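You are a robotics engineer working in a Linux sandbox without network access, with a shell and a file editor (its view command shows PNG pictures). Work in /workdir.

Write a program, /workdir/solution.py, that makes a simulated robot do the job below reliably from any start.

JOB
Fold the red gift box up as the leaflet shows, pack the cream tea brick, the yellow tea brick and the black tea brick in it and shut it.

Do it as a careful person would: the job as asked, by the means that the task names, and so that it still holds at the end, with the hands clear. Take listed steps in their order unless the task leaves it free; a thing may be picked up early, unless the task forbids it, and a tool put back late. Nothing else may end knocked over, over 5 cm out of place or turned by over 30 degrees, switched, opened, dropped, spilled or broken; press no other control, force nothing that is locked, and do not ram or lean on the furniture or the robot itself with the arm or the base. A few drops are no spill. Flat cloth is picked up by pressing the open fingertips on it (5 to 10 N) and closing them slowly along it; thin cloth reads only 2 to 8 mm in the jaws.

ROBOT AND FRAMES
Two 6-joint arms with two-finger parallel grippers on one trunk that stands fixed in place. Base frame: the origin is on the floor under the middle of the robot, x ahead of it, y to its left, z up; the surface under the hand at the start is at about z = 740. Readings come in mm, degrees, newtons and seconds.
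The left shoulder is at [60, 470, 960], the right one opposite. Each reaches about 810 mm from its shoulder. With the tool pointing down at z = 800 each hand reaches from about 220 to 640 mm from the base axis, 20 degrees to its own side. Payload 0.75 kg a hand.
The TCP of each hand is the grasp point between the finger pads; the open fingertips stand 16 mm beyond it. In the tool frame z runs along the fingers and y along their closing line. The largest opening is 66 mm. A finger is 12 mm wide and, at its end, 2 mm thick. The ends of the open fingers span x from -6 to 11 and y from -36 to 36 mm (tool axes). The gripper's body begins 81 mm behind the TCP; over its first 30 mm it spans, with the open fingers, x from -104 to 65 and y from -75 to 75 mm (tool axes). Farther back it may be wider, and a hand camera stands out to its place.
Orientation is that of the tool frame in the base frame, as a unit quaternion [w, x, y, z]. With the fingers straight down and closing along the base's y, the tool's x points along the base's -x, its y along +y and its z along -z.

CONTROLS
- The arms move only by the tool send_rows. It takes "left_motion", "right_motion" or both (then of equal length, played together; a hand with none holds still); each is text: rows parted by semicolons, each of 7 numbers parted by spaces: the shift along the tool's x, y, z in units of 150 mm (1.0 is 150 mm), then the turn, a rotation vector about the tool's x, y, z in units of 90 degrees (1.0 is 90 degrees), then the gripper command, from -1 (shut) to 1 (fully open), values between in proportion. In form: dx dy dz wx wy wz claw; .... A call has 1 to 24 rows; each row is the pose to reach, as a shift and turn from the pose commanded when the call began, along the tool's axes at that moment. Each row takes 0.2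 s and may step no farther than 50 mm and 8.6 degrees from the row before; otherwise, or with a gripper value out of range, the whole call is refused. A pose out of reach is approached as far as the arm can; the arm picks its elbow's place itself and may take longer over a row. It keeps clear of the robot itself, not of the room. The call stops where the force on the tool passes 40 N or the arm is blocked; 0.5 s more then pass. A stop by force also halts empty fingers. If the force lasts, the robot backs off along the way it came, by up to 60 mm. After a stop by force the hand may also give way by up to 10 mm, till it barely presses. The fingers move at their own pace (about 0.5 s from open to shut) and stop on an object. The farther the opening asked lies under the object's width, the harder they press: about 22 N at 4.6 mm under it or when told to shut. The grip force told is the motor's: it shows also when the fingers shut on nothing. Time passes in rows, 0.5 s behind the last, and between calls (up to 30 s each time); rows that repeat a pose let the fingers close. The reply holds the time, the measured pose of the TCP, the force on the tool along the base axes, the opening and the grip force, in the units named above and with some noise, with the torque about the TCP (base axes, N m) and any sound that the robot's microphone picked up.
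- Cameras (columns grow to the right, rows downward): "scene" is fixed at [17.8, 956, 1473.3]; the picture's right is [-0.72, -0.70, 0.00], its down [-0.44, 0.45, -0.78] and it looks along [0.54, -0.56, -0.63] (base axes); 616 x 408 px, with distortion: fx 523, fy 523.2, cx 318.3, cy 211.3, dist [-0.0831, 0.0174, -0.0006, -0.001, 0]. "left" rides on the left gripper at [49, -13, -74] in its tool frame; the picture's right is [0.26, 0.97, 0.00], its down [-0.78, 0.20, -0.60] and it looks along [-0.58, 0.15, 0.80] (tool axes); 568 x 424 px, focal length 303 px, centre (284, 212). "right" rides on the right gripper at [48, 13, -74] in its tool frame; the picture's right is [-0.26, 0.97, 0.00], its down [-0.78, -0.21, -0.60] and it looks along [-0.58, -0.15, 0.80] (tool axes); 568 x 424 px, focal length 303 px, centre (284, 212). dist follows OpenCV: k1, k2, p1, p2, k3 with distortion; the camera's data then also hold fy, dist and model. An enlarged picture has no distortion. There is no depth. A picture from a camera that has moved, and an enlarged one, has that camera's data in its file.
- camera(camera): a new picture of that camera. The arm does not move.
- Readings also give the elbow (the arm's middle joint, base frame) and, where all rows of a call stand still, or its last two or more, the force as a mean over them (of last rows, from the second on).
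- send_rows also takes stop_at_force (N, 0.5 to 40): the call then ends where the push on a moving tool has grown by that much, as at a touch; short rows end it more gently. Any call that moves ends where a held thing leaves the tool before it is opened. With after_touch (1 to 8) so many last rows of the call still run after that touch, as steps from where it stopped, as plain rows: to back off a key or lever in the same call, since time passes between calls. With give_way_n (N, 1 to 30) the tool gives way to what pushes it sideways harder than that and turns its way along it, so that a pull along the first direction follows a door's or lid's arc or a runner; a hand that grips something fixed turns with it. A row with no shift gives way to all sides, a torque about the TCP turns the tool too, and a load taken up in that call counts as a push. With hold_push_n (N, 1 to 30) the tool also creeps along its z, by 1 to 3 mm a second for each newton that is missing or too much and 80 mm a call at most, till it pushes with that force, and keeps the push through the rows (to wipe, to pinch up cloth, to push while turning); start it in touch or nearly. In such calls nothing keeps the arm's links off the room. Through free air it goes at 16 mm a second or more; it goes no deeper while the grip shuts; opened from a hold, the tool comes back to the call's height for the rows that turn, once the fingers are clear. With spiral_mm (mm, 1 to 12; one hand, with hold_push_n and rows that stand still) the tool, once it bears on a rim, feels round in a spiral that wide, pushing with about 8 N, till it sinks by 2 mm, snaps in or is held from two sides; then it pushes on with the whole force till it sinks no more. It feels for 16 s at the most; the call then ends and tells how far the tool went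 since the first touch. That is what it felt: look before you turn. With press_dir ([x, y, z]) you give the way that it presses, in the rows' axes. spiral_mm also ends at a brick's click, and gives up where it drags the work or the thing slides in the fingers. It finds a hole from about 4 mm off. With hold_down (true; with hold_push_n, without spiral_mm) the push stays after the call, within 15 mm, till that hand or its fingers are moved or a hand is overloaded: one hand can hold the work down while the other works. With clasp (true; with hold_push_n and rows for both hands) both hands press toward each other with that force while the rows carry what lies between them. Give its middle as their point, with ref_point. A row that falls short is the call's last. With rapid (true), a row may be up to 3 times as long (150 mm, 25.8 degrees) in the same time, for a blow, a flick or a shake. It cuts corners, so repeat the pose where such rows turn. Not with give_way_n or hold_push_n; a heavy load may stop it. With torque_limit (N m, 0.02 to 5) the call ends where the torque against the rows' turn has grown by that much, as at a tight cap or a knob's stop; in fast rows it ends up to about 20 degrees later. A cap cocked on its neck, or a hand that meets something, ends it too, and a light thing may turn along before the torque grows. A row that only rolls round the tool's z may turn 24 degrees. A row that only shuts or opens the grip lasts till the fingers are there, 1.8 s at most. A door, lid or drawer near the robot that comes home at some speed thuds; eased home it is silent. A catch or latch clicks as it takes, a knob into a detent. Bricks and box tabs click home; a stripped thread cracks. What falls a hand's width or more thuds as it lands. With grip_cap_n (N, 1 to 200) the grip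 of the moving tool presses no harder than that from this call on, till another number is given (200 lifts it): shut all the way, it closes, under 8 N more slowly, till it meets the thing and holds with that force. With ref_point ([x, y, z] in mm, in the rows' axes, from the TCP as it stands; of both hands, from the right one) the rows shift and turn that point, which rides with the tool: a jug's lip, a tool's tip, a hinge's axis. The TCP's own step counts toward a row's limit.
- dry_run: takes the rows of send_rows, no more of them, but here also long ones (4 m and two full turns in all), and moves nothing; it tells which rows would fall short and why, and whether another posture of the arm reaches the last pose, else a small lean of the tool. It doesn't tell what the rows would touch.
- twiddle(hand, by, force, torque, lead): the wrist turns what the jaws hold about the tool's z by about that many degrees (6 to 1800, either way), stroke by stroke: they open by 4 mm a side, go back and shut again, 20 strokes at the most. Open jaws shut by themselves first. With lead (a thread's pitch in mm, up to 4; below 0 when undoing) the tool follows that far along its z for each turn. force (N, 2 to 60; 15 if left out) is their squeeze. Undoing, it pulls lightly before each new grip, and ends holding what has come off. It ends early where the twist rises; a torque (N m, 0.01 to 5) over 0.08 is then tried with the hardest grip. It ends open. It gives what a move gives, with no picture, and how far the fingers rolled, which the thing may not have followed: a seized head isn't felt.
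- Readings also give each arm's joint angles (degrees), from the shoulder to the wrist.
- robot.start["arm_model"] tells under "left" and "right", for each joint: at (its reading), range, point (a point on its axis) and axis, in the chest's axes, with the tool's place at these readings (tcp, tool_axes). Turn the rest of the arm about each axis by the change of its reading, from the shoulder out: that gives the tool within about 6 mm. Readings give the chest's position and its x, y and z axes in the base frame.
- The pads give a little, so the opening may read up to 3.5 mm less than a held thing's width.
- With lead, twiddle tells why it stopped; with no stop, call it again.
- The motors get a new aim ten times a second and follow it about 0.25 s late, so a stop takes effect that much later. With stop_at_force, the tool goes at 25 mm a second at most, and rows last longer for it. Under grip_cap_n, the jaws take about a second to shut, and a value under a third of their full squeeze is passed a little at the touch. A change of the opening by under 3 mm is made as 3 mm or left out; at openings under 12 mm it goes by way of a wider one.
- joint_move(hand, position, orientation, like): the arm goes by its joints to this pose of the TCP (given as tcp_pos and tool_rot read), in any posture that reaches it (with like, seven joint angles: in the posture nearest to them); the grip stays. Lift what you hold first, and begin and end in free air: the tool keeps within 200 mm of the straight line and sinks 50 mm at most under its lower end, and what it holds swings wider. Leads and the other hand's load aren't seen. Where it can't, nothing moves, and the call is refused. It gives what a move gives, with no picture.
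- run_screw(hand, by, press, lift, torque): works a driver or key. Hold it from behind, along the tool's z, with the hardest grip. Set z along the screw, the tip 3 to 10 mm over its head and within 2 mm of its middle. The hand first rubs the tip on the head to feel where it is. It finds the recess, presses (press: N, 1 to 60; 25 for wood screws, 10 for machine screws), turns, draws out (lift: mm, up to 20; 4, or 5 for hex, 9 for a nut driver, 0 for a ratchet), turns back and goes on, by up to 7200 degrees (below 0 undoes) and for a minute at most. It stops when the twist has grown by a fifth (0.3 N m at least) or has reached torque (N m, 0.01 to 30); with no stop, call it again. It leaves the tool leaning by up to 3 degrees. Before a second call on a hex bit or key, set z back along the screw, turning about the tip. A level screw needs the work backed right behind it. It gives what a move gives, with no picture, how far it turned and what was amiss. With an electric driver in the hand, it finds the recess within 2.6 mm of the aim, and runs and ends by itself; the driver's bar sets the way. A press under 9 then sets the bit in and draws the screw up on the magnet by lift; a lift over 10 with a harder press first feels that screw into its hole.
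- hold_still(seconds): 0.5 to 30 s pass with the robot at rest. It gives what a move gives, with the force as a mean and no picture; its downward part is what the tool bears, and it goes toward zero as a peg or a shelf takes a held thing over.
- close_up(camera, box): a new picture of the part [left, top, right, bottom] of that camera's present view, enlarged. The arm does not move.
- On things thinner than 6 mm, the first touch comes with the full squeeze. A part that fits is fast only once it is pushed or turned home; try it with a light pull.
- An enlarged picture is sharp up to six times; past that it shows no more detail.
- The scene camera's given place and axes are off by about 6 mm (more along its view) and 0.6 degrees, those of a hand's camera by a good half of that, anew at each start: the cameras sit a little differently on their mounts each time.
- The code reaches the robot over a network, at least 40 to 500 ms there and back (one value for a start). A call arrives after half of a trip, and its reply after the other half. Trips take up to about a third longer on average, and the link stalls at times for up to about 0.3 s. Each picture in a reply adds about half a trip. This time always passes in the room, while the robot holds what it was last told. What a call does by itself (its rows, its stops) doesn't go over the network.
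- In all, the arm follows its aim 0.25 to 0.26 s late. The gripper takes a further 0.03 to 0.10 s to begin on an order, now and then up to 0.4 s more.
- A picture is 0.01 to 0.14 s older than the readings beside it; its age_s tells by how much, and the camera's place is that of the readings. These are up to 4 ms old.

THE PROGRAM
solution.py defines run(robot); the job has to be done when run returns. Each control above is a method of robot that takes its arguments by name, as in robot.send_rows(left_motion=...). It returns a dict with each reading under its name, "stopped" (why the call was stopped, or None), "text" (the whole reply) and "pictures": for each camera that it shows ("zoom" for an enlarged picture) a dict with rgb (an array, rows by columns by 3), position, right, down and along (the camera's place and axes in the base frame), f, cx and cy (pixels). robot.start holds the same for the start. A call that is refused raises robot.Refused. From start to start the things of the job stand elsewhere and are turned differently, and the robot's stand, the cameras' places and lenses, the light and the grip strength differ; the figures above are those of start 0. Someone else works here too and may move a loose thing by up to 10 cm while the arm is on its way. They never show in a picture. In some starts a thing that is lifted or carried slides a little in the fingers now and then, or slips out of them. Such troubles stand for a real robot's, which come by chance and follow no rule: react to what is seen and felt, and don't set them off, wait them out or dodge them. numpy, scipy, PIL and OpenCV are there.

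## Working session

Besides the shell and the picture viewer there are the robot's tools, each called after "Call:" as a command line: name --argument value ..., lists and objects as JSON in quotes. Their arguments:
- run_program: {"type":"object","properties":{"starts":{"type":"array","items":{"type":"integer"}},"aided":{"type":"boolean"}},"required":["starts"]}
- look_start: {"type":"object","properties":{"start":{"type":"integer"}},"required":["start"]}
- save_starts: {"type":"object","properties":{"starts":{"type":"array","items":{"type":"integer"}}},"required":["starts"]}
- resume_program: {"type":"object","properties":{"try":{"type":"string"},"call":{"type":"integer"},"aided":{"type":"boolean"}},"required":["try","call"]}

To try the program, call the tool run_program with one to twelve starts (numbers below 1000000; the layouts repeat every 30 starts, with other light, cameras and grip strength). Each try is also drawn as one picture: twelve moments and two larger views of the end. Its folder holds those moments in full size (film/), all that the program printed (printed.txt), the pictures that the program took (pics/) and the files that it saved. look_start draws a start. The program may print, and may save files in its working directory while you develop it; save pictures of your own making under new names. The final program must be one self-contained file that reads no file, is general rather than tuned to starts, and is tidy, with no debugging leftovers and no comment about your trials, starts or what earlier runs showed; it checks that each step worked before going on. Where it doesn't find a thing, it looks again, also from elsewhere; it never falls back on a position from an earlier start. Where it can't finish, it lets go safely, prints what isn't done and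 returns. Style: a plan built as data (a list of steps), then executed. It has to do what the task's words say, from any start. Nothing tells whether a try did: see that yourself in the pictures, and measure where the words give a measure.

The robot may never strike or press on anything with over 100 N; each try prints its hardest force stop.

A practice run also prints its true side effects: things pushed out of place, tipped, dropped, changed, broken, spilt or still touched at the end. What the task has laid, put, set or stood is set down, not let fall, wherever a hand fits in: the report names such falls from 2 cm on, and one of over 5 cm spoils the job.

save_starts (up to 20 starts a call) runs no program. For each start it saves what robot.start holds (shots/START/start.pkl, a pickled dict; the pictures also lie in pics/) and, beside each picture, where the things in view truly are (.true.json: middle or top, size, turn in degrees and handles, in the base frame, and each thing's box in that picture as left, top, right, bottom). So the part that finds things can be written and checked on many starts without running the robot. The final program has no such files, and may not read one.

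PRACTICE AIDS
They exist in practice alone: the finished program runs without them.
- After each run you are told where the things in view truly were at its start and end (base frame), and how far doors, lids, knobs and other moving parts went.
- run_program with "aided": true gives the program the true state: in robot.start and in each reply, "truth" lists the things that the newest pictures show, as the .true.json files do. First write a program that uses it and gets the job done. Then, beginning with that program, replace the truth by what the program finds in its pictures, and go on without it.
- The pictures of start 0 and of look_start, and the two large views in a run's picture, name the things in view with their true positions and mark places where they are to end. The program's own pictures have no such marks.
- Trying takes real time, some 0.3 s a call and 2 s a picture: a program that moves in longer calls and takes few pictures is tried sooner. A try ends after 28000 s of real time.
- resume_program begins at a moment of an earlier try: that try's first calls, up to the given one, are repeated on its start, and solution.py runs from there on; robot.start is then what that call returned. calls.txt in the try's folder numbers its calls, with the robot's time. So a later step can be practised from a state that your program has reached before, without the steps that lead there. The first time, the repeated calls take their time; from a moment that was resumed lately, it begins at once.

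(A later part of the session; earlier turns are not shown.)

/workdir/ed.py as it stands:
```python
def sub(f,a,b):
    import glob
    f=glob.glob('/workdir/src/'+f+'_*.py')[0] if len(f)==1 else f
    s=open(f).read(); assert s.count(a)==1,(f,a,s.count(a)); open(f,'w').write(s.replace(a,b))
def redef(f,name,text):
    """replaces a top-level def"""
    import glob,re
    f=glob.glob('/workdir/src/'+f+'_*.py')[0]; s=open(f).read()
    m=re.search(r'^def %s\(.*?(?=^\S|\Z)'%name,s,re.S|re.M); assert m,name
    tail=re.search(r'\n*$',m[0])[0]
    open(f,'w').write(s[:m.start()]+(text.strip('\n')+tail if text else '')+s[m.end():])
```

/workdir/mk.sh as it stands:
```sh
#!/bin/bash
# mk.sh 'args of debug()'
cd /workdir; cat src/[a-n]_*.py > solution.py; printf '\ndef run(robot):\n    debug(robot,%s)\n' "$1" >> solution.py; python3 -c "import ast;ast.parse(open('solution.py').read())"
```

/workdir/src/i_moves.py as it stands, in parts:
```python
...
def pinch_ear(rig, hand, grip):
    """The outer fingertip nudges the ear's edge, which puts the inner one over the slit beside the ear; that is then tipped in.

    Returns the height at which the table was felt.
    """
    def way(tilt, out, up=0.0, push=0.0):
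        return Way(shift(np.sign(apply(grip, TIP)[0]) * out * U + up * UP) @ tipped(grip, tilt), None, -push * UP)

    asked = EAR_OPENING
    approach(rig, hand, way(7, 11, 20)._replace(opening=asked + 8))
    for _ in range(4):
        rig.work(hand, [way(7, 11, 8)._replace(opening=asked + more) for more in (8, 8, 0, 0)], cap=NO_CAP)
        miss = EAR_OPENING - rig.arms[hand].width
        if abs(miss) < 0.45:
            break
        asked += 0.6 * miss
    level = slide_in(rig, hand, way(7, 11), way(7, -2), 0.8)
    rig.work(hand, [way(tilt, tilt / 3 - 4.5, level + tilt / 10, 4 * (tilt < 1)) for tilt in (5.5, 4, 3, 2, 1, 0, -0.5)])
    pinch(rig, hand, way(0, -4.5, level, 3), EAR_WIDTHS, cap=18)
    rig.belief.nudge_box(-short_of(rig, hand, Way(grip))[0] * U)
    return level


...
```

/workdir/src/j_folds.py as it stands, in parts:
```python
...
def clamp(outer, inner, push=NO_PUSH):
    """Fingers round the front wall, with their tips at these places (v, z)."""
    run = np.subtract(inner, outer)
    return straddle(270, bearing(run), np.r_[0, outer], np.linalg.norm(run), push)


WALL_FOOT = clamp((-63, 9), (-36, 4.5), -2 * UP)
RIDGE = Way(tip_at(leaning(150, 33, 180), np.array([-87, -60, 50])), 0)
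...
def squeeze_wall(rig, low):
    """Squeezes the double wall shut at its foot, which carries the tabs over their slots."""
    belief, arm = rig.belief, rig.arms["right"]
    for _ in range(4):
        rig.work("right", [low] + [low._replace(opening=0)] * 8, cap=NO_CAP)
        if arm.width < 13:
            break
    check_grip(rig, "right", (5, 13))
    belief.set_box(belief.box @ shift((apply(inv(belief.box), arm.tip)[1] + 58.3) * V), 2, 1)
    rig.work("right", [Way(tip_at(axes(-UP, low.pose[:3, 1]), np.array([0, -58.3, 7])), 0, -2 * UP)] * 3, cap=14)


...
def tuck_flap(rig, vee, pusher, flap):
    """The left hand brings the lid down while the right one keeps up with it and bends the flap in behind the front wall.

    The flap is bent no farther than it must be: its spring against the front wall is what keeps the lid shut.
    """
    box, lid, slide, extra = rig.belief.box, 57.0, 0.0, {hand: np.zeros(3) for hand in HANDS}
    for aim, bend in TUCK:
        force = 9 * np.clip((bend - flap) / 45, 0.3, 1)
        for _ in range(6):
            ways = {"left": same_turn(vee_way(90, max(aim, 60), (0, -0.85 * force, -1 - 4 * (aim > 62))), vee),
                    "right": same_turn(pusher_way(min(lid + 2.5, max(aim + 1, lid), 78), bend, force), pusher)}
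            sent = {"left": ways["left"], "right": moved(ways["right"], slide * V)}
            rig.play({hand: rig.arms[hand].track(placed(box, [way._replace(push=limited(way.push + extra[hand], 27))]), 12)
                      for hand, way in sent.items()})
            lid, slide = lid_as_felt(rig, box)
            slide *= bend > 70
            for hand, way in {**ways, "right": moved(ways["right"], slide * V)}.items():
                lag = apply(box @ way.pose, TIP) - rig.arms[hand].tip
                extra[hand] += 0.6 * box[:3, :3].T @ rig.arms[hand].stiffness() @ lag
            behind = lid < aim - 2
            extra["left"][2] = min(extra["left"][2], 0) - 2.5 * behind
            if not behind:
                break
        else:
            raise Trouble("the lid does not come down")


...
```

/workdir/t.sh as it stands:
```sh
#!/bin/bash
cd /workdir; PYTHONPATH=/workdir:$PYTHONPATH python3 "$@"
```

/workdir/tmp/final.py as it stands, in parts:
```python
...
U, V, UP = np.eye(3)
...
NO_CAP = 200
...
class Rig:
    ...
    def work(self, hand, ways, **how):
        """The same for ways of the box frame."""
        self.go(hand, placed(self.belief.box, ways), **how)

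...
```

```bash
cd /workdir && for r in runs/09[567]_*; do echo $r; grep "follow\|squeeze" $r/trace.txt | grep -v " l\[" | cut -c1-170; grep "!!\|^17" $r/log.txt | cut -c1-200; done
```

```text
runs/095_start23
568 1078s send<follow<roll_over r[ 2 -43 34] lag[-2 -2 -6] w36.5 F[-14 -17 20 3] | top=87 inner=24 rfe=102 x=410 y=22
569 1078s send<follow<roll_over r[ 2 -43 33] lag[-2 -2 -5] w36.2 F[-4 -6 20 1] | top=86 inner=27 rfe=101
570 1080s send<follow<roll_over r[-3 -53 2] lag[3 6 19] w33.6 F[-11 -13 6 3] | top=98 inner=48 rs=90 rfe=90 x=408 y=14
571 1083s send<squeeze_wall<lock_front r[ 1 -47 12] lag[-1 -2 -5] w24.0 F[-13 -19 8 28] | top=91 inner=69 back=5 rs=89 x=412 y=24 z=747 tilt=5
572 1086s send<squeeze_wall<lock_front r[ 1 -48 8] lag[-1 -1 -1] w9.0 F[4 4 5 30] | top=70 inner=110 back=2 rs=88 ls=88 x=413 y=32 z=744 yaw=-1 tilt=2
573 1087s send<squeeze_wall<lock_front r[-2 -60 3] lag[2 1 4] w8.6 F[15 20 -5 12] | top=72 inner=108 back=0 x=410 y=30 z=742 yaw=0 tilt=0
17 lock the front wall [595 1127s/74s] box [411.  34.] -1 err [ 3.3  0.6 -0.6] -0.2 front=89(89) top=87(89) inner=92(91) rs=89(90) rfe=90(89) rbe=96(97) ls=89(90) lfe=90(90) lbe=100(101)
runs/096_start24
640 1221s send<follow<roll_over r[ 2 -42 37] lag[-2 -3 -9] w38.1 F[-14 -18 19 3] | top=91 inner=15 lfe=102 x=420 y=25
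641 1222s send<follow<roll_over r[ 2 -42 37] lag[-2 -3 -9] w37.7 F[-14 -18 20 2] | 
642 1224s send<follow<roll_over r[ 3 -43 36] lag[-3 -4 -16] w37.4 F[-15 -20 25 7] | top=87 inner=24 rfe=101 lfe=101
643 1224s send<follow<roll_over r[ 3 -42 36] lag[-3 -4 -15] w37.1 F[-14 -19 25 6] | inner=26
644 1226s send<follow<roll_over r[-3 -54 2] lag[3 5 11] w28.2 F[3 4 7 3] | front=89 top=98 inner=57 rs=90 rfe=90 lfe=90 x=418 y=17
645 1228s send<squeeze_wall<lock_front r[-1 -49 9] lag[1 0 -2] w23.8 F[-1 -3 6 18] | top=88 inner=72 back=3 rs=89 x=419 y=23 z=744 tilt=3
646 1232s send<squeeze_wall<lock_front r[0 -50 10] lag[0 0 -3] w8.8 F[-6 -6 1 15] | front=90 top=71 inner=109 x=420 y=30 z=745
647 1234s send<squeeze_wall<lock_front r[0 -60 3] lag[0 2 4] w8.8 F[16 19 -6 11] | top=73 inner=107 back=0 y=28 z=742 tilt=0
17 lock the front wall [669 1274s/70s] box [409.  31.] -1 err [-6.7 -0.5  1.5] 0.1 front=89(89) top=86(89) inner=93(91) rs=89(89) rfe=90(90) rbe=101(101) ls=89(90) lfe=90(90) lbe=92(94)
runs/097_start11
548 1015s send<follow<roll_over r[ 3 -42 35] lag[-3 -3 -8] w36.7 F[-10 -11 18 0] | top=89 inner=18 rfe=103 lfe=92 x=416 y=31
549 1016s send<follow<roll_over r[ 3 -42 34] lag[-3 -3 -7] w36.5 F[-6 -9 19 0] | inner=21 lfe=90
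550 1018s send<follow<roll_over r[-1 -51 6] lag[1 5 15] w34.3 F[-1 0 6 2] | top=98 inner=47 rs=90 rfe=90 ls=90 x=415 y=23
551 1020s send<squeeze_wall<lock_front r[0 -48 8] lag[0 -2 -2] w8.9 F[-4 -7 4 33] | top=71 inner=109 back=2 rs=88 ls=88 y=39 z=744 tilt=2
552 1022s send<squeeze_wall<lock_front r[-2 -59 3] lag[2 1 4] w8.6 F[14 19 -6 13] | top=73 inner=107 back=0 x=413 y=38 z=742 tilt=1
17 lock the front wall [574 1060s/82s] box [407.  40.] -2 err [-3.8 -3.5  1.1] -0.5 front=89(89) top=86(89) inner=93(91) rs=89(89) rfe=90(89) rbe=95(96) ls=89(89) lfe=90(90) lbe=91(92)
```

```bash
cd /workdir && cat > tmp/e1.py <<'E'
from ed import *
sub('j','''        rig.work("right", [low] + [low._replace(opening=0)] * 8, cap=NO_CAP)
''','''        rig.work("right", [low._replace(push=-7 * UP)] * 3, cap=NO_CAP)
        rig.work("right", [low._replace(opening=0)] * 8)
''')
E
./t.sh tmp/e1.py; ./mk.sh 'ck=[("090.23",544),("090.24",615),("084.11",524)],stop=18,tries=3'
```

```text
(no output)
```

Call:
resume_program --try "090_start23" --call 544 --aided true

```text
start 23: the program ran to its end; ended at 1126 s after 51 calls; force stops 0; side effects: none; picture: runs/098_start23/film.png
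truly, at the start (base frame, mm): red gift box middle [358.0, 207.0, 741.0], turned -119.0 degrees; tea brick middle [258.0, -114.0, 749.0], turned 5.0 degrees; red gift box inside top [360.0, 206.0, 743.0], turned -119.0 degrees; tea brick middle [436.0, -95.0, 749.0], turned -9.0 degrees; tea brick middle [349.0, -39.0, 749.0], turned 77.0 degrees; red gift box front wall middle [285.0, 248.0, 741.0], turned to -0.0 degrees (shut 90.0, open 0.0); red gift box back wall middle [432.0, 167.0, 741.0], turned to -0.0 degrees (shut 90.0, open 0.0); red gift box wall top middle [262.0, 260.0, 741.0], turned to -0.0 degrees (shut 90.0, open 0.0); red gift box left side middle [418.0, 316.0, 741.0], turned to 0.0 degrees (shut 90.0, open 0.0); red gift box right side middle [299.0, 98.0, 741.0], turned to 0.0 degrees (shut 90.0, open 0.0); red gift box inner wall middle [240.0, 272.0, 741.0], turned to -0.0 degrees (shut 90.0, open 0.0); red gift box left front ear middle [342.0, 358.0, 741.0], turned to -0.0 degrees (shut 90.0, open 0.0); red gift box left back ear middle [491.0, 276.0, 741.0], turned to 0.0 degrees (shut 90.0, open 0.0); red gift box right front ear middle [223.0, 140.0, 741.0], turned to -0.0 degrees (shut 90.0, open 0.0); red gift box right back ear middle [372.0, 58.0, 741.0], turned to 0.0 degrees (shut 90.0, open 0.0); red gift box lid middle [502.0, 129.0, 741.0], turned to -0.0 degrees (shut 90.0, open 0.0)
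truly, at the end (base frame, mm): red gift box middle [407.0, 31.0, 742.0], turned -2.0 degrees; tea brick middle [490.0, -276.0, 749.0], turned 0.0 degrees; red gift box inside top [407.0, 33.0, 743.0], turned -2.0 degrees; tea brick middle [331.0, -275.0, 749.0], turned 0.0 degrees; tea brick middle [410.0, -277.0, 749.0], turned -1.0 degrees; red gift box wall top middle [405.0, -28.0, 787.0], turned to 86.2 degrees (shut 90.0, open 0.0); red gift box front wall middle [405.0, -31.0, 764.0], turned to 89.3 degrees (shut 90.0, open 0.0); red gift box inner wall middle [405.0, -24.0, 765.0], turned to 92.9 degrees (shut 90.0, open 0.0); red gift box left side middle [305.0, 34.0, 764.0], turned to 89.0 degrees (shut 90.0, open 0.0); red gift box lid flap middle [413.0, 269.0, 742.0], turned to 0.0 degrees (shut 90.0, open 0.0); red gift box left back ear middle [332.0, 86.0, 764.0], turned to 100.7 degrees (shut 90.0, open 0.0); red gift box left lid wing middle [298.0, 200.0, 742.0], turned to 0.4 degrees (shut 90.0, open 0.0); red gift box lid middle [411.0, 194.0, 742.0], turned to -0.0 degrees (shut 90.0, open 0.0); red gift box right side middle [509.0, 28.0, 764.0], turned to 89.0 degrees (shut 90.0, open 0.0); leaflet middle [673.0, 514.0, 873.0], turned -77.0 degrees; red gift box right back ear middle [485.0, 84.0, 764.0], turned to 95.7 degrees (shut 90.0, open 0.0)
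truly, parts that move: red gift box front wall turns from 90 (shut) to 0 (open) degrees: -0 at the start, -0 to 90.6 on the way, 89.3 at the end; red gift box back wall turns from 90 (shut) to 0 (open) degrees: -0 at the start, -0.1 to 2.2 on the way, 0 at the end; red gift box wall top turns from 90 (shut) to 0 (open) degrees: -0 at the start, -0 to 97.9 on the way, 86.2 at the end; red gift box left side turns from 90 (shut) to 0 (open) degrees: 0 at the start, 0 to 91.3 on the way, 89 at the end; red gift box right side turns from 90 (shut) to 0 (open) degrees: 0 at the start, 0 to 91.8 on the way, 89 at the end; red gift box inner wall turns from 90 (shut) to 0 (open) degrees: -0 at the start, -0 to 109.9 on the way, 92.9 at the end; red gift box left front ear turns from 90 (shut) to 0 (open) degrees: -0 at the start, -0 to 104.7 on the way, 89.6 at the end; red gift box left back ear turns from 90 (shut) to 0 (open) degrees: 0 at the start, 0 to 101.1 on the way, 100.7 at the end
```

Call:
resume_program --try "090_start24" --call 615 --aided true

```text
start 24: the program ran to its end; ended at 1483 s after 179 calls; force stops 0; side effects: none; picture: runs/099_start24/film.png
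truly, at the start (base frame, mm): red gift box middle [286.0, 60.0, 741.0], turned 11.0 degrees; tea brick middle [237.0, -207.0, 749.0], turned 102.0 degrees; red gift box inside top [285.0, 62.0, 743.0], turned 11.0 degrees; tea brick middle [277.0, -349.0, 749.0], turned -170.0 degrees; tea brick middle [522.0, -161.0, 749.0], turned 47.0 degrees; red gift box front wall middle [302.0, -22.0, 741.0], turned to -0.0 degrees (shut 90.0, open 0.0); samples carton middle [705.0, -360.0, 815.0], turned -87.0 degrees; red gift box wall top middle [307.0, -48.0, 741.0], turned to -0.0 degrees (shut 90.0, open 0.0); red gift box inner wall middle [312.0, -73.0, 741.0], turned to -0.0 degrees (shut 90.0, open 0.0); red gift box back wall middle [269.0, 143.0, 741.0], turned to -0.0 degrees (shut 90.0, open 0.0); red gift box left front ear middle [181.0, -49.0, 741.0], turned to -0.0 degrees (shut 90.0, open 0.0); red gift box right side middle [407.0, 84.0, 741.0], turned to 0.0 degrees (shut 90.0, open 0.0); red gift box right front ear middle [424.0, -1.0, 741.0], turned to -0.0 degrees (shut 90.0, open 0.0); red gift box right back ear middle [391.0, 166.0, 741.0], turned to 0.0 degrees (shut 90.0, open 0.0); red gift box lid middle [254.0, 221.0, 741.0], turned to -0.0 degrees (shut 90.0, open 0.0); red gift box right lid wing middle [365.0, 245.0, 741.0], turned to 0.0 degrees (shut 90.0, open 0.0)
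truly, at the end (base frame, mm): red gift box middle [410.0, 30.0, 742.0], turned -1.0 degrees; tea brick middle [341.0, -277.0, 749.0], turned 0.0 degrees; red gift box inside top [410.0, 32.0, 743.0], turned -1.0 degrees; tea brick middle [500.0, -279.0, 749.0], turned -180.0 degrees; tea brick middle [421.0, -282.0, 749.0], turned 0.0 degrees; red gift box wall top middle [409.0, -28.0, 787.0], turned to 86.3 degrees (shut 90.0, open 0.0); red gift box front wall middle [409.0, -32.0, 764.0], turned to 89.3 degrees (shut 90.0, open 0.0); red gift box inner wall middle [409.0, -24.0, 765.0], turned to 92.7 degrees (shut 90.0, open 0.0); red gift box left side middle [308.0, 32.0, 764.0], turned to 89.0 degrees (shut 90.0, open 0.0); red gift box lid flap middle [415.0, 268.0, 742.0], turned to 0.2 degrees (shut 90.0, open 0.0); red gift box left back ear middle [335.0, 89.0, 764.0], turned to 92.3 degrees (shut 90.0, open 0.0); red gift box left lid wing middle [300.0, 198.0, 742.0], turned to 0.2 degrees (shut 90.0, open 0.0); red gift box lid middle [413.0, 194.0, 742.0], turned to 0.0 degrees (shut 90.0, open 0.0); leaflet middle [660.0, 351.0, 873.0], turned -73.0 degrees; red gift box right side middle [512.0, 28.0, 764.0], turned to 89.0 degrees (shut 90.0, open 0.0); red gift box right back ear middle [488.0, 83.0, 764.0], turned to 100.4 degrees (shut 90.0, open 0.0)
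truly, parts that move: red gift box front wall turns from 90 (shut) to 0 (open) degrees: -0 at the start, -0 to 90.6 on the way, 89.3 at the end; red gift box wall top turns from 90 (shut) to 0 (open) degrees: -0 at the start, -0 to 97.2 on the way, 86.3 at the end; red gift box inner wall turns from 90 (shut) to 0 (open) degrees: -0 at the start, -0 to 109.8 on the way, 92.7 at the end; red gift box back wall turns from 90 (shut) to 0 (open) degrees: -0 at the start, -0.3 to 1 on the way, -0 at the end; red gift box left front ear turns from 90 (shut) to 0 (open) degrees: -0 at the start, -0 to 89.6 on the way, 89.6 at the end; red gift box right side turns from 90 (shut) to 0 (open) degrees: 0 at the start, 0 to 91.8 on the way, 89 at the end; red gift box right front ear turns from 90 (shut) to 0 (open) degrees: -0 at the start, -0 to 108.4 on the way, 89.6 at the end; red gift box right back ear turns from 90 (shut) to 0 (open) degrees: 0 at the start, 0 to 101 on the way, 100.4 at the end
lock the front wall: the right hand does not hold what it should (opening 32 mm)
lock the front wall: a hand fell short of its pose
```

```bash
cd /workdir && for r in runs/09[89]_*; do echo $r; grep "follow\|squeeze" $r/trace.txt | grep -v " l\[" | cut -c1-170 | tail -7; grep "!!\|^17" $r/log.txt | cut -c1-200; done
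```

```text
runs/098_start23
568 1078s send<follow<roll_over r[ 2 -44 33] lag[-2 -1 -6] w36.8 F[-14 -17 21 2] | top=86 inner=26 rfe=102 x=409 y=20
569 1079s send<follow<roll_over r[ 2 -44 32] lag[-2 -1 -4] w36.5 F[-11 -14 20 1] | top=84 inner=31 rfe=101
570 1080s send<follow<roll_over r[-3 -52 3] lag[3 6 18] w34.6 F[-13 -16 6 3] | top=98 inner=46 rs=90 rfe=90 x=408 y=13
571 1082s send<squeeze_wall<lock_front r[0 -49 8] lag[0 0 -1] w30.7 F[-14 -21 10 16] | inner=53 back=2 x=410 y=19 z=744 tilt=2
572 1084s send<squeeze_wall<lock_front r[ 0 -50 8] lag[0 0 -1] w9.0 F[0 -3 5 30] | top=70 inner=110 rs=88 ls=88 y=29
573 1086s send<squeeze_wall<lock_front r[-1 -59 3] lag[1 1 4] w8.6 F[15 19 -6 12] | top=72 inner=109 back=0 x=409 y=27 z=742 tilt=0
17 lock the front wall [595 1126s/78s] box [410.  31.] -2 err [ 3.3  0.1 -0.6] 0.5 front=89(89) top=86(89) inner=93(91) rs=89(90) rfe=90(89) rbe=96(97) ls=89(90) lfe=90(90) lbe=101(102)
runs/099_start24
766 1435s send<follow<roll_over r[ 0 -46 22] lag[0 -1 -1] w33.7 F[-11 -14 5 1] | top=72
767 1436s send<follow<roll_over r[ 0 -50 12] lag[0 0 2] w20.4 F[-8 -9 6 5] | front=88 top=86 inner=77 rs=89 ls=89 y=23
768 1438s send<follow<roll_over r[ 1 -48 13] lag[-1 -2 -6] w26.2 F[-13 -22 4 2] | top=88 inner=71 y=24 z=742 tilt=1
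769 1438s send<follow<roll_over r[ 1 -48 11] lag[-1 -1 -5] w26.2 F[-14 -20 4 2] | top=88 tilt=0
770 1440s send<squeeze_wall<lock_front r[ 0 -49 8] lag[0 -1 -1] w26.5 F[4 5 7 2] | top=89 y=23 z=741
771 1442s send<squeeze_wall<lock_front r[ 0 -49 8] lag[0 -1 -1] w9.9 F[-6 -9 6 19] | front=90 top=70 inner=110 rfe=90 y=29 z=742
772 1444s send<squeeze_wall<lock_front r[0 -58 6] lag[0 0 1] w8.8 F[13 18 -4 11] | top=73 inner=107
!! lock the front wall: the right hand does not hold what it should (opening 32 mm)
!! lock the front wall: a hand fell short of its pose
17 lock the front wall [794 1483s/299s] box [404.  29.] -1 err [-6.4 -1.2  1.7] -0.1 front=89(89) top=86(89) inner=93(91) rs=89(88) rfe=90(90) rbe=100(101) ls=89(90) lfe=90(90) lbe=92(93)
```

```bash
cd /workdir && grep -v "swing\|take_of_box\|refind\|read_box" runs/099_start24/trace.txt | sed -n '22,95p' | sed 's/ l\[[^|]*r\[/ r[/' | cut -c1-160; grep "\[6\|\[7" runs/099_start24/log.txt | cut -c1-300
```

```text
638 1216s send<follow<roll_over r[ 0 -46 36] lag[0 0 -5] w38.4 F[-13 -17 17 3] | inner=11 rfe=105
639 1218s send<withdraw<roll_over l[ 0 112 96] lag[-1 0 2] w0.0 F[11 -7 -6 15] | top=91 inner=12 x=418
640 1219s send<follow<roll_over r[ 2 -42 37] lag[-2 -3 -10] w38.1 F[-13 -16 19 3] | top=90 inner=15 rfe=104 x=420 y=24
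641 1220s send<follow<roll_over r[ 3 -42 37] lag[-3 -3 -10] w37.7 F[2 2 22 2] | 
642 1221s send<follow<roll_over r[ 3 -42 37] lag[-3 -4 -16] w37.1 F[-15 -20 25 7] | top=88 inner=20 rfe=103
643 1222s send<follow<roll_over r[ 3 -42 37] lag[-3 -4 -16] w37.1 F[-15 -20 25 7] | inner=22
644 1224s send<follow<roll_over r[-3 -54 2] lag[3 5 12] w29.2 F[-1 -1 12 4] | front=89 top=97 inner=55 rs=90 rfe=90 ls=90 x=417 y=16
645 1225s send<squeeze_wall<lock_front r[-1 -51 6] lag[1 1 1] w30.6 F[-12 -19 8 10] | front=90 back=1 x=418 y=19 z=743 tilt=1
646 1228s send<squeeze_wall<lock_front r[-1 -50 5] lag[1 0 1] w26.5 F[9 10 6 20] | top=93 inner=64 x=419 y=22 z=742
647 1229s send<squeeze_wall<lock_front r[-1 -50 5] lag[1 1 2] w35.4 F[-3 -5 7 17] | front=88 top=77 back=0 rs=88 ls=88 x=418 y=20 z=741 tilt=0
648 1231s send<squeeze_wall<lock_front r[-1 -50 5] lag[1 1 2] w35.4 F[-7 -11 4 16] | top=76 inner=67 z=742
649 1232s send<squeeze_wall<lock_front r[-1 -49 5] lag[1 0 2] w34.0 F[6 9 8 18] | front=90 top=66 inner=76 rfe=90 z=741
650 1235s send<squeeze_wall<lock_front r[-1 -49 5] lag[1 0 2] w33.7 F[13 18 6 18] | top=65 inner=78
651 1236s send<squeeze_wall<lock_front r[-1 -49 5] lag[1 0 2] w33.7 F[10 13 8 17] | 
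652 1238s send<squeeze_wall<lock_front r[-1 -49 6] lag[1 0 1] w32.0 F[13 17 7 18] | top=59 inner=85 x=419 z=742 tilt=1
653 1239s send<loosen<let_go r[ 0 -51 7] lag[0 2 -0] w61.9 F[14 17 7 0] | front=57 top=53 inner=46 rs=81 rfe=82 ls=82 x=420 y=29 z=741 tilt=0
654 1241s send<withdraw<back_off r[-1 -38 80] lag[1 0 -4] w62.2 F[-3 -5 -5 0] | front=52 rfe=80 x=419 y=33 z=742
655 1242s send<rise<let_go r[-1 -38 191] lag[1 0 -1] w62.2 F[5 7 -4 0] | 
656 1244s send<withdraw<back_off l[0 159 149] lag[-1 0 0] w0.0 F[12 -7 -5 14] | 
657 1245s send<rise<let_go l[-1 160 188] lag[0 -1 2] w0.0 F[-2 -1 -8 14] | 
   read True 6.2s misfits []
669 1278s send<travel<approach l[-1 25 15] lag[1 -1 -0] w0.0 F[-10 8 6 15] | 
   look l 5/5 [ 0.5 -0.9  1.2] d0.007
671 1280s send<hold<roll_over l[-2 25 2] lag[2 -1 -1] w0.0 F[-12 10 22 15] | x=420 y=31 z=741
673 1284s send<travel<approach r[0 -88 63] lag[0 2 1] w66.0 F[0 0 4 0] | 
   look r 62/64 [-1.7  2.4  0.1] d0.004
675 1286s send<slide_in<roll_over r[-2 -87 40] lag[2 2 3] w66.0 F[2 2 4 0] | 
676 1287s send<slide_in<roll_over r[-1 -84 42] lag[1 2 1] w66.0 F[-7 -7 4 0] | 
677 1288s send<slide_in<roll_over r[0 -81 44] lag[0 2 -0] w66.0 F[-10 -8 4 0] | 
678 1289s send<slide_in<roll_over r[-1 -71 43] lag[1 2 0] w66.0 F[-10 -8 5 0] | 
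679 1291s send<roll_over<lock_front r[-1 -45 63] lag[1 2 -2] w66.0 F[-11 -13 4 0] | front=81 top=46 inner=44 rs=79 rfe=93 ls=79 y=29
680 1293s send<follow<roll_over r[0 -50 62] lag[0 1 -1] w66.0 F[2 1 3 0] | front=84 top=44
681 1294s send<follow<roll_over r[ 0 -53 57] lag[0 0 -2] w50.7 F[3 0 3 1] | front=86 rs=81 rfe=90 ls=81
682 1296s send<follow<roll_over r[-3 -62 50] lag[3 1 3] w47.9 F[-1 -3 -7 1] | front=70 rfe=85 x=422
683 1296s send<follow<roll_over r[-2 -61 50] lag[2 0 2] w47.9 F[-1 -4 -7 1] | front=72
684 1297s send<follow<roll_over r[-1 -60 52] lag[1 -1 1] w47.9 F[-2 -4 -8 1] | front=74
685 1299s send<follow<roll_over r[ 1 -58 48] lag[-1 1 -0] w42.5 F[-1 -3 -6 0] | 
686 1301s send<follow<roll_over r[ 1 -55 44] lag[-1 0 -2] w39.8 F[-10 -12 5 1] | front=77 top=50 inner=46 rfe=90
687 1302s send<follow<roll_over r[ 1 -49 40] lag[-1 2 2] w43.9 F[-11 -15 5 1] | front=82 inner=48 rs=82 rfe=96
688 1303s send<follow<roll_over r[ 1 -49 40] lag[-1 2 2] w43.9 F[-8 -12 3 1] | ls=82
689 1305s send<follow<roll_over r[ 0 -47 33] lag[0 1 4] w39.4 F[-10 -14 4 1] | front=86 top=59 inner=54 rs=85 rfe=90 ls=85
690 1306s send<follow<roll_over r[ 0 -47 33] lag[0 1 4] w39.4 F[-10 -15 3 1] | 
691 1307s send<follow<roll_over r[ 0 -47 33] lag[0 1 4] w40.1 F[5 0 5 2] | inner=53
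692 1308s send<follow<roll_over r[ 0 -49 31] lag[0 3 1] w35.7 F[-11 -16 4 2] | top=62 inner=60
693 1311s send<withdraw<roll_over l[-1 111 97] lag[0 1 1] w0.0 F[10 -7 -6 15] | rs=86 ls=86 x=420 y=32 z=742
694 1312s send<follow<roll_over r[-3 -42 29] lag[3 -3 -2] w37.4 F[-4 -6 6 1] | top=64 x=419 y=34
695 1313s send<follow<roll_over r[-3 -42 29] lag[3 -3 -1] w37.1 F[-13 -17 5 0] | top=66 x=420
696 1314s send<follow<roll_over r[-1 -44 24] lag[1 -2 -3] w33.3 F[-11 -11 4 0] | top=71 inner=67 rs=87 ls=87 x=421
697 1315s send<follow<roll_over r[-1 -44 22] lag[1 -2 -1] w33.3 F[-10 -11 4 0] | front=87 top=72 y=33 z=741
698 1316s send<follow<roll_over r[ 0 -50 13] lag[0 1 0] w25.5 F[9 14 1 1] | front=88 top=84 inner=72 rs=89 ls=89 x=422 y=31 z=742
699 1318s send<follow<roll_over r[ 2 -50 12] lag[-2 1 -5] w27.9 F[-15 -22 3 2] | inner=75 x=423 tilt=1
700 1319s send<follow<roll_over r[ 2 -50 9] lag[-2 1 -2] w27.5 F[8 10 1 1] | top=85 tilt=0
701 1320s send<squeeze_wall<lock_front r[ 1 -51 7] lag[-1 1 -0] w27.5 F[8 9 2 1] | 
702 1321s anchor<squeeze_wall<lock_front l[-2 112 98] lag[0 0 -0] w0.0 F[0 -1 -1 15] | 
703 1322s anchor<squeeze_wall<lock_front r[ 1 -51 8] lag[0 0 -2] w27.9 F[4 7 0 1] | inner=73 tilt=1
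704 1323s send<loosen<let_go r[ 2 -51 8] lag[-1 0 -1] w58.1 F[11 14 -1 0] | front=55 top=53 inner=46 rs=81 rfe=81 ls=82 y=40 tilt=0
705 1324s send<withdraw<back_off r[ 1 -41 75] lag[-1 1 1] w57.8 F[0 -2 -7 0] | front=52 rfe=80 y=43
706 1326s send<rise<let_go r[0 -40 190] lag[0 0 0] w57.8 F[1 -1 -6 0] | 
707 1328s send<withdraw<back_off l[-2 160 148] lag[0 0 2] w0.0 F[13 -5 -5 15] | 
708 1329s send<rise<let_go l[-2 160 186] lag[0 0 4] w0.0 F[-2 0 -8 15] | 
   read True 10.4s misfits []
722 1370s send<travel<approach l[-105 1 63] lag[0 -1 -2] w25.8 F[2 -4 5 0] | 
   look l 75/98 [-0.9 -1.9  1.2] d0.009
724 1372s send<pinch_edge<bring l[-105 1 27] lag[0 -1 -0] w25.8 F[1 -4 5 0] | 
725 1373s send<pinch<pinch_edge l[-104 1 26] lag[0 -1 1] w2.0 F[1 -5 9 20] | front=51 z=741 yaw=-1
726 1375s send<bring l[-117 -22 27] lag[1 -1 1] w2.0 F[-6 15 3 20] | x=410 y=21 z=742 yaw=0
727 1376s send<release<bring l[-106 1 27] lag[1 -1 1] w18.0 F[-5 12 3 0] | 
728 1377s send<withdraw<release l[-111 2 66] lag[0 -2 2] w18.0 F[0 2 -7 0] | 
729 1378s send<rise<bring l[-112 0 119] lag[2 0 3] w18.0 F[-1 2 -7 0] | 
   read True 0.7s misfits []
741 1400s send<travel<approach l[-1 24 15] lag[1 0 0] w0.0 F[-8 9 7 16] | 
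   look l 5/5 [ 0.4 -1.1  1.3] d0.006
743 1402s send<hold<roll_over l[0 24 2] lag[0 0 -1] w0.0 F[-9 9 22 16] | x=411 y=20 z=741
745 1407s send<travel<approach r[ 1 -87 63] lag[-1 1 0] w66.0 F[0 0 4 0] | y=19
   [701] send<squeeze_wall<lock_front ['right hand out of reach, approached as far as the arm can: row 1 (row 1: joint 2 at its end (1 is at the shoulder); short by 11.0 mm and 2.0 degrees)']
   [779] send<seat_tabs<lock_front ['heard: click, click']
17 lock the front wall [794 1483s/299s] box [404.  29.] -1 err [-6.4 -1.2  1.7] -0.1 front=89(89) top=86(89) inner=93(91) rs=89(88) rfe=90(90) rbe=100(101) ls=89(90) lfe=90(90) lbe=92(93)
```

```bash
cd /workdir && cat > tmp/e1.py <<'E'
from ed import *
sub('j','''        rig.work("right", [low._replace(push=-7 * UP)] * 3, cap=NO_CAP)
        rig.work("right", [low._replace(opening=0)] * 8)
''','''        rig.work("right", [low] + [low._replace(opening=0)] * 8, cap=NO_CAP)
''')
sub('j','WALL_FOOT = clamp((-63, 9), (-36, 4.5), -2 * UP)','WALL_FOOT = clamp((-63, 6), (-36, 6), -2 * UP)')
E
./t.sh tmp/e1.py; ./mk.sh 'ck=[("090.23",544),("090.24",615),("084.11",524)],stop=18,tries=1'; ls snap
```

```text
080
083
084
087
088
```

Call:
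resume_program --try "090_start24" --call 615 --aided true

```text
start 24: the program ran to its end; ended at 1275 s after 54 calls; force stops 0; side effects: none; picture: runs/100_start24/film.png
truly, at the start (base frame, mm): red gift box middle [286.0, 60.0, 741.0], turned 11.0 degrees; tea brick middle [237.0, -207.0, 749.0], turned 102.0 degrees; red gift box inside top [285.0, 62.0, 743.0], turned 11.0 degrees; tea brick middle [277.0, -349.0, 749.0], turned -170.0 degrees; tea brick middle [522.0, -161.0, 749.0], turned 47.0 degrees; red gift box front wall middle [302.0, -22.0, 741.0], turned to -0.0 degrees (shut 90.0, open 0.0); samples carton middle [705.0, -360.0, 815.0], turned -87.0 degrees; red gift box wall top middle [307.0, -48.0, 741.0], turned to -0.0 degrees (shut 90.0, open 0.0); red gift box inner wall middle [312.0, -73.0, 741.0], turned to -0.0 degrees (shut 90.0, open 0.0); red gift box back wall middle [269.0, 143.0, 741.0], turned to -0.0 degrees (shut 90.0, open 0.0); red gift box left front ear middle [181.0, -49.0, 741.0], turned to -0.0 degrees (shut 90.0, open 0.0); red gift box right side middle [407.0, 84.0, 741.0], turned to 0.0 degrees (shut 90.0, open 0.0); red gift box right front ear middle [424.0, -1.0, 741.0], turned to -0.0 degrees (shut 90.0, open 0.0); red gift box right back ear middle [391.0, 166.0, 741.0], turned to 0.0 degrees (shut 90.0, open 0.0); red gift box lid middle [254.0, 221.0, 741.0], turned to -0.0 degrees (shut 90.0, open 0.0); red gift box right lid wing middle [365.0, 245.0, 741.0], turned to 0.0 degrees (shut 90.0, open 0.0)
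truly, at the end (base frame, mm): red gift box middle [418.0, 27.0, 742.0], turned -1.0 degrees; tea brick middle [341.0, -277.0, 749.0], turned 0.0 degrees; red gift box inside top [418.0, 29.0, 743.0], turned -1.0 degrees; tea brick middle [500.0, -279.0, 749.0], turned -180.0 degrees; tea brick middle [421.0, -282.0, 749.0], turned 0.0 degrees; red gift box wall top middle [416.0, -32.0, 787.0], turned to 87.3 degrees (shut 90.0, open 0.0); red gift box front wall middle [416.0, -35.0, 764.0], turned to 89.3 degrees (shut 90.0, open 0.0); red gift box inner wall middle [417.0, -28.0, 765.0], turned to 91.8 degrees (shut 90.0, open 0.0); red gift box left side middle [316.0, 29.0, 764.0], turned to 89.4 degrees (shut 90.0, open 0.0); red gift box lid flap middle [423.0, 265.0, 742.0], turned to 0.2 degrees (shut 90.0, open 0.0); red gift box left back ear middle [343.0, 86.0, 764.0], turned to 92.6 degrees (shut 90.0, open 0.0); red gift box left lid wing middle [308.0, 195.0, 742.0], turned to 0.4 degrees (shut 90.0, open 0.0); red gift box lid middle [421.0, 190.0, 742.0], turned to -0.0 degrees (shut 90.0, open 0.0); leaflet middle [660.0, 351.0, 873.0], turned -73.0 degrees; red gift box right side middle [519.0, 25.0, 764.0], turned to 89.3 degrees (shut 90.0, open 0.0); red gift box right back ear middle [496.0, 79.0, 764.0], turned to 100.6 degrees (shut 90.0, open 0.0)
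truly, parts that move: red gift box front wall turns from 90 (shut) to 0 (open) degrees: -0 at the start, -0 to 90.6 on the way, 89.3 at the end; red gift box wall top turns from 90 (shut) to 0 (open) degrees: -0 at the start, -0 to 97.3 on the way, 87.3 at the end; red gift box inner wall turns from 90 (shut) to 0 (open) degrees: -0 at the start, -0 to 109.2 on the way, 91.8 at the end; red gift box back wall turns from 90 (shut) to 0 (open) degrees: -0 at the start, -0.3 to 0.3 on the way, 0 at the end; red gift box left front ear turns from 90 (shut) to 0 (open) degrees: -0 at the start, -0 to 90 on the way, 89.6 at the end; red gift box right side turns from 90 (shut) to 0 (open) degrees: 0 at the start, 0 to 91.8 on the way, 89.3 at the end; red gift box right front ear turns from 90 (shut) to 0 (open) degrees: -0 at the start, -0 to 107.5 on the way, 89.6 at the end; red gift box right back ear turns from 90 (shut) to 0 (open) degrees: 0 at the start, 0 to 101 on the way, 100.6 at the end
```

```bash
cd /workdir && for r in runs/100_*; do echo $r; grep "follow\|squeeze\|seat" $r/trace.txt | cut -c1-170 | tail -20; grep "!!\|^17" $r/log.txt | cut -c1-200; done
```

```text
runs/100_start24
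638 1216s send<follow<roll_over l[0 25 2] lag[0 1 -1] w0.0 F[2 7 24 14] r[ 0 -47 35] lag[0 1 -4] w38.4 F[-6 -10 17 3] | inner=12 rfe=101
640 1220s send<follow<roll_over r[ 2 -43 35] lag[-2 -2 -8] w37.4 F[-12 -17 19 2] | top=92 inner=18 x=419 y=25
641 1221s send<follow<roll_over r[ 2 -43 35] lag[-2 -2 -7] w37.1 F[-8 -14 19 2] | inner=20 rfe=98
642 1222s send<follow<roll_over r[ 2 -43 33] lag[-2 -3 -12] w35.7 F[-12 -17 22 3] | top=87 inner=32 rfe=97
643 1223s send<follow<roll_over r[-3 -49 8] lag[3 3 13] w34.3 F[-2 -4 6 4] | front=88 top=97 inner=47 rs=90 rfe=90 x=418 y=18
644 1226s send<squeeze_wall<lock_front r[-3 -53 2] lag[3 3 4] w24.1 F[0 1 7 19] | top=95 inner=64 x=417 y=20 z=742
645 1230s send<squeeze_wall<lock_front r[-3 -52 2] lag[3 3 4] w17.7 F[1 2 0 16] | top=78 inner=90 x=418 y=23
646 1233s send<squeeze_wall<lock_front r[-3 -53 2] lag[3 3 4] w8.5 F[0 -1 0 19] | front=90 top=71 inner=109 y=27
647 1234s send<squeeze_wall<lock_front r[-1 -61 2] lag[1 3 5] w8.5 F[15 19 -7 12] | x=420 y=25
648 1239s send<seat_tabs<lock_front l[-130 82 118] lag[ 36 -138 -56] w0.0 F[ 5 -11 -5 14] | 
649 1242s send<seat_tabs<lock_front l[-94 -54 62] lag[0 -2 -0] w0.0 F[-4 13 4 14] | z=743
650 1242s take_of_box<look<seat_tabs | lfe=90
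651 1244s send<seat_tabs<lock_front l[-87 -58 56] lag[0 -2 0] w0.0 F[-5 14 5 14] | 
652 1245s send<seat_tabs<lock_front l[-87 -59 48] lag[0 -1 2] w0.0 F[-3 4 7 14] | x=421 z=744 tilt=1
653 1246s send<seat_tabs<lock_front l[-87 -59 48] lag[0 -1 2] w0.0 F[-1 -2 13 14] | top=72 inner=108 y=24
654 1247s send<seat_tabs<lock_front l[-87 -58 47] lag[0 -2 3] w0.0 F[-2 0 20 14] | top=80 inner=100 tilt=2
655 1248s send<seat_tabs<lock_front l[-87 -58 47] lag[0 -2 3] w0.0 F[-3 9 23 14] | 
656 1250s send<seat_tabs<lock_front r[ 1 -62 5] lag[-1 3 2] w23.5 F[8 11 -6 0] | top=87 inner=92 z=742 tilt=0
657 1252s send<withdraw<seat_tabs l[-123 -38 117] lag[-2 0 -0] w0.0 F[ 6 -13 -5 14] | x=418 y=27 yaw=-1
658 1253s send<withdraw<seat_tabs r[ 1 -61 65] lag[-1 3 1] w23.5 F[-1 -2 -6 0] | 
17 lock the front wall [669 1274s/106s] box [411.  26.] -1 err [-7.  -0.5  1.6] -0.1 front=89(89) top=87(89) inner=92(91) rs=89(89) rfe=90(89) rbe=101(101) ls=89(90) lfe=90(90) lbe=93(93)
```

```bash
cd /workdir && cat > tmp/e1.py <<'E'
from ed import *
sub('j','WALL_FOOT = clamp((-63, 6), (-36, 6), -2 * UP)','WALL_FOOT = clamp((-63, 8.5), (-36, 8.5))')
sub('j','''    for _ in range(4):
        rig.work("right", [low]''','''    for _ in range(6):
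        rig.work("right", [low]''')
E
./t.sh tmp/e1.py; ./mk.sh 'ck=[("090.23",544),("090.24",615),("084.11",524)],stop=18,tries=1'
```

```text
(no output)
```

Call:
resume_program --try "090_start24" --call 615 --aided true

```text
start 24: the program ran to its end; ended at 1251 s after 44 calls; force stops 0; side effects: none; picture: runs/101_start24/film.png
truly, at the start (base frame, mm): red gift box middle [286.0, 60.0, 741.0], turned 11.0 degrees; tea brick middle [237.0, -207.0, 749.0], turned 102.0 degrees; red gift box inside top [285.0, 62.0, 743.0], turned 11.0 degrees; tea brick middle [277.0, -349.0, 749.0], turned -170.0 degrees; tea brick middle [522.0, -161.0, 749.0], turned 47.0 degrees; red gift box front wall middle [302.0, -22.0, 741.0], turned to -0.0 degrees (shut 90.0, open 0.0); samples carton middle [705.0, -360.0, 815.0], turned -87.0 degrees; red gift box wall top middle [307.0, -48.0, 741.0], turned to -0.0 degrees (shut 90.0, open 0.0); red gift box inner wall middle [312.0, -73.0, 741.0], turned to -0.0 degrees (shut 90.0, open 0.0); red gift box back wall middle [269.0, 143.0, 741.0], turned to -0.0 degrees (shut 90.0, open 0.0); red gift box left front ear middle [181.0, -49.0, 741.0], turned to -0.0 degrees (shut 90.0, open 0.0); red gift box right side middle [407.0, 84.0, 741.0], turned to 0.0 degrees (shut 90.0, open 0.0); red gift box right front ear middle [424.0, -1.0, 741.0], turned to -0.0 degrees (shut 90.0, open 0.0); red gift box right back ear middle [391.0, 166.0, 741.0], turned to 0.0 degrees (shut 90.0, open 0.0); red gift box lid middle [254.0, 221.0, 741.0], turned to -0.0 degrees (shut 90.0, open 0.0); red gift box right lid wing middle [365.0, 245.0, 741.0], turned to 0.0 degrees (shut 90.0, open 0.0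)
truly, at the end (base frame, mm): red gift box middle [421.0, 31.0, 742.0], turned 0.0 degrees; tea brick middle [341.0, -277.0, 749.0], turned 0.0 degrees; red gift box inside top [421.0, 33.0, 743.0], turned 0.0 degrees; tea brick middle [500.0, -279.0, 749.0], turned -180.0 degrees; tea brick middle [421.0, -282.0, 749.0], turned 0.0 degrees; red gift box inner wall middle [421.0, -39.0, 795.0], turned to 42.6 degrees (shut 90.0, open 0.0); red gift box wall top middle [421.0, -58.0, 780.0], turned to 53.2 degrees (shut 90.0, open 0.0); red gift box front wall middle [421.0, -45.0, 759.0], turned to 50.7 degrees (shut 90.0, open 0.0); red gift box right front ear middle [499.0, -32.0, 768.0], turned to 79.6 degrees (shut 90.0, open 0.0); red gift box lid middle [420.0, 194.0, 742.0], turned to 0.0 degrees (shut 90.0, open 0.0); red gift box lid flap middle [420.0, 269.0, 742.0], turned to 0.3 degrees (shut 90.0, open 0.0); red gift box back wall middle [420.0, 115.0, 742.0], turned to -0.0 degrees (shut 90.0, open 0.0); red gift box left back ear middle [341.0, 87.0, 767.0], turned to 92.7 degrees (shut 90.0, open 0.0); red gift box left side middle [316.0, 30.0, 764.0], turned to 81.4 degrees (shut 90.0, open 0.0); red gift box right back ear middle [501.0, 85.0, 768.0], turned to 100.7 degrees (shut 90.0, open 0.0); red gift box right side middle [526.0, 31.0, 764.0], turned to 80.5 degrees (shut 90.0, open 0.0)
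truly, parts that move: red gift box front wall turns from 90 (shut) to 0 (open) degrees: -0 at the start, -0 to 88.6 on the way, 50.7 at the end; red gift box wall top turns from 90 (shut) to 0 (open) degrees: -0 at the start, -0 to 97.8 on the way, 53.2 at the end; red gift box inner wall turns from 90 (shut) to 0 (open) degrees: -0 at the start, -0 to 76.2 on the way, 42.6 at the end; red gift box back wall turns from 90 (shut) to 0 (open) degrees: -0 at the start, -0.7 to 0.2 on the way, -0 at the end; red gift box left front ear turns from 90 (shut) to 0 (open) degrees: -0 at the start, -0 to 73.2 on the way, 73.2 at the end; red gift box right side turns from 90 (shut) to 0 (open) degrees: 0 at the start, 0 to 91.8 on the way, 80.5 at the end; red gift box right front ear turns from 90 (shut) to 0 (open) degrees: -0 at the start, -0 to 107.4 on the way, 79.6 at the end; red gift box right back ear turns from 90 (shut) to 0 (open) degrees: 0 at the start, 0 to 101 on the way, 100.7 at the end
lock the front wall: the right hand does not hold what it should (opening 29 mm)
```

Call:
resume_program --try "090_start23" --call 544 --aided true

```text
start 23: the program ran to its end; ended at 1124 s after 50 calls; force stops 0; side effects: none; picture: runs/102_start23/film.png
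truly, at the start (base frame, mm): red gift box middle [358.0, 207.0, 741.0], turned -119.0 degrees; tea brick middle [258.0, -114.0, 749.0], turned 5.0 degrees; red gift box inside top [360.0, 206.0, 743.0], turned -119.0 degrees; tea brick middle [436.0, -95.0, 749.0], turned -9.0 degrees; tea brick middle [349.0, -39.0, 749.0], turned 77.0 degrees; red gift box front wall middle [285.0, 248.0, 741.0], turned to -0.0 degrees (shut 90.0, open 0.0); red gift box back wall middle [432.0, 167.0, 741.0], turned to -0.0 degrees (shut 90.0, open 0.0); red gift box wall top middle [262.0, 260.0, 741.0], turned to -0.0 degrees (shut 90.0, open 0.0); red gift box left side middle [418.0, 316.0, 741.0], turned to 0.0 degrees (shut 90.0, open 0.0); red gift box right side middle [299.0, 98.0, 741.0], turned to 0.0 degrees (shut 90.0, open 0.0); red gift box inner wall middle [240.0, 272.0, 741.0], turned to -0.0 degrees (shut 90.0, open 0.0); red gift box left front ear middle [342.0, 358.0, 741.0], turned to -0.0 degrees (shut 90.0, open 0.0); red gift box left back ear middle [491.0, 276.0, 741.0], turned to 0.0 degrees (shut 90.0, open 0.0); red gift box right front ear middle [223.0, 140.0, 741.0], turned to -0.0 degrees (shut 90.0, open 0.0); red gift box right back ear middle [372.0, 58.0, 741.0], turned to 0.0 degrees (shut 90.0, open 0.0); red gift box lid middle [502.0, 129.0, 741.0], turned to -0.0 degrees (shut 90.0, open 0.0)
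truly, at the end (base frame, mm): red gift box middle [409.0, 25.0, 742.0], turned -1.0 degrees; tea brick middle [490.0, -276.0, 749.0], turned 0.0 degrees; red gift box inside top [409.0, 27.0, 743.0], turned -1.0 degrees; tea brick middle [331.0, -275.0, 749.0], turned 0.0 degrees; tea brick middle [410.0, -277.0, 749.0], turned -1.0 degrees; red gift box wall top middle [408.0, -34.0, 787.0], turned to 88.0 degrees (shut 90.0, open 0.0); red gift box front wall middle [408.0, -37.0, 764.0], turned to 89.3 degrees (shut 90.0, open 0.0); red gift box inner wall middle [408.0, -30.0, 765.0], turned to 91.1 degrees (shut 90.0, open 0.0); red gift box left side middle [307.0, 27.0, 764.0], turned to 89.6 degrees (shut 90.0, open 0.0); red gift box lid flap middle [413.0, 263.0, 742.0], turned to 0.0 degrees (shut 90.0, open 0.0); red gift box left back ear middle [333.0, 80.0, 764.0], turned to 100.7 degrees (shut 90.0, open 0.0); red gift box left lid wing middle [298.0, 193.0, 742.0], turned to 0.4 degrees (shut 90.0, open 0.0); red gift box lid middle [412.0, 188.0, 742.0], turned to -0.0 degrees (shut 90.0, open 0.0); red gift box right side middle [510.0, 23.0, 764.0], turned to 89.4 degrees (shut 90.0, open 0.0); red gift box right back ear middle [486.0, 79.0, 764.0], turned to 95.7 degrees (shut 90.0, open 0.0); leaflet middle [673.0, 514.0, 873.0], turned -77.0 degrees
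truly, parts that move: red gift box front wall turns from 90 (shut) to 0 (open) degrees: -0 at the start, -0 to 90.4 on the way, 89.3 at the end; red gift box back wall turns from 90 (shut) to 0 (open) degrees: -0 at the start, -0.1 to 0.3 on the way, 0 at the end; red gift box wall top turns from 90 (shut) to 0 (open) degrees: -0 at the start, -0 to 97.8 on the way, 88 at the end; red gift box left side turns from 90 (shut) to 0 (open) degrees: 0 at the start, 0 to 91.3 on the way, 89.6 at the end; red gift box right side turns from 90 (shut) to 0 (open) degrees: 0 at the start, 0 to 91.8 on the way, 89.4 at the end; red gift box inner wall turns from 90 (shut) to 0 (open) degrees: -0 at the start, -0 to 109.3 on the way, 91.1 at the end; red gift box left front ear turns from 90 (shut) to 0 (open) degrees: -0 at the start, -0 to 105.5 on the way, 89.6 at the end; red gift box left back ear turns from 90 (shut) to 0 (open) degrees: 0 at the start, 0 to 101.1 on the way, 100.7 at the end
```

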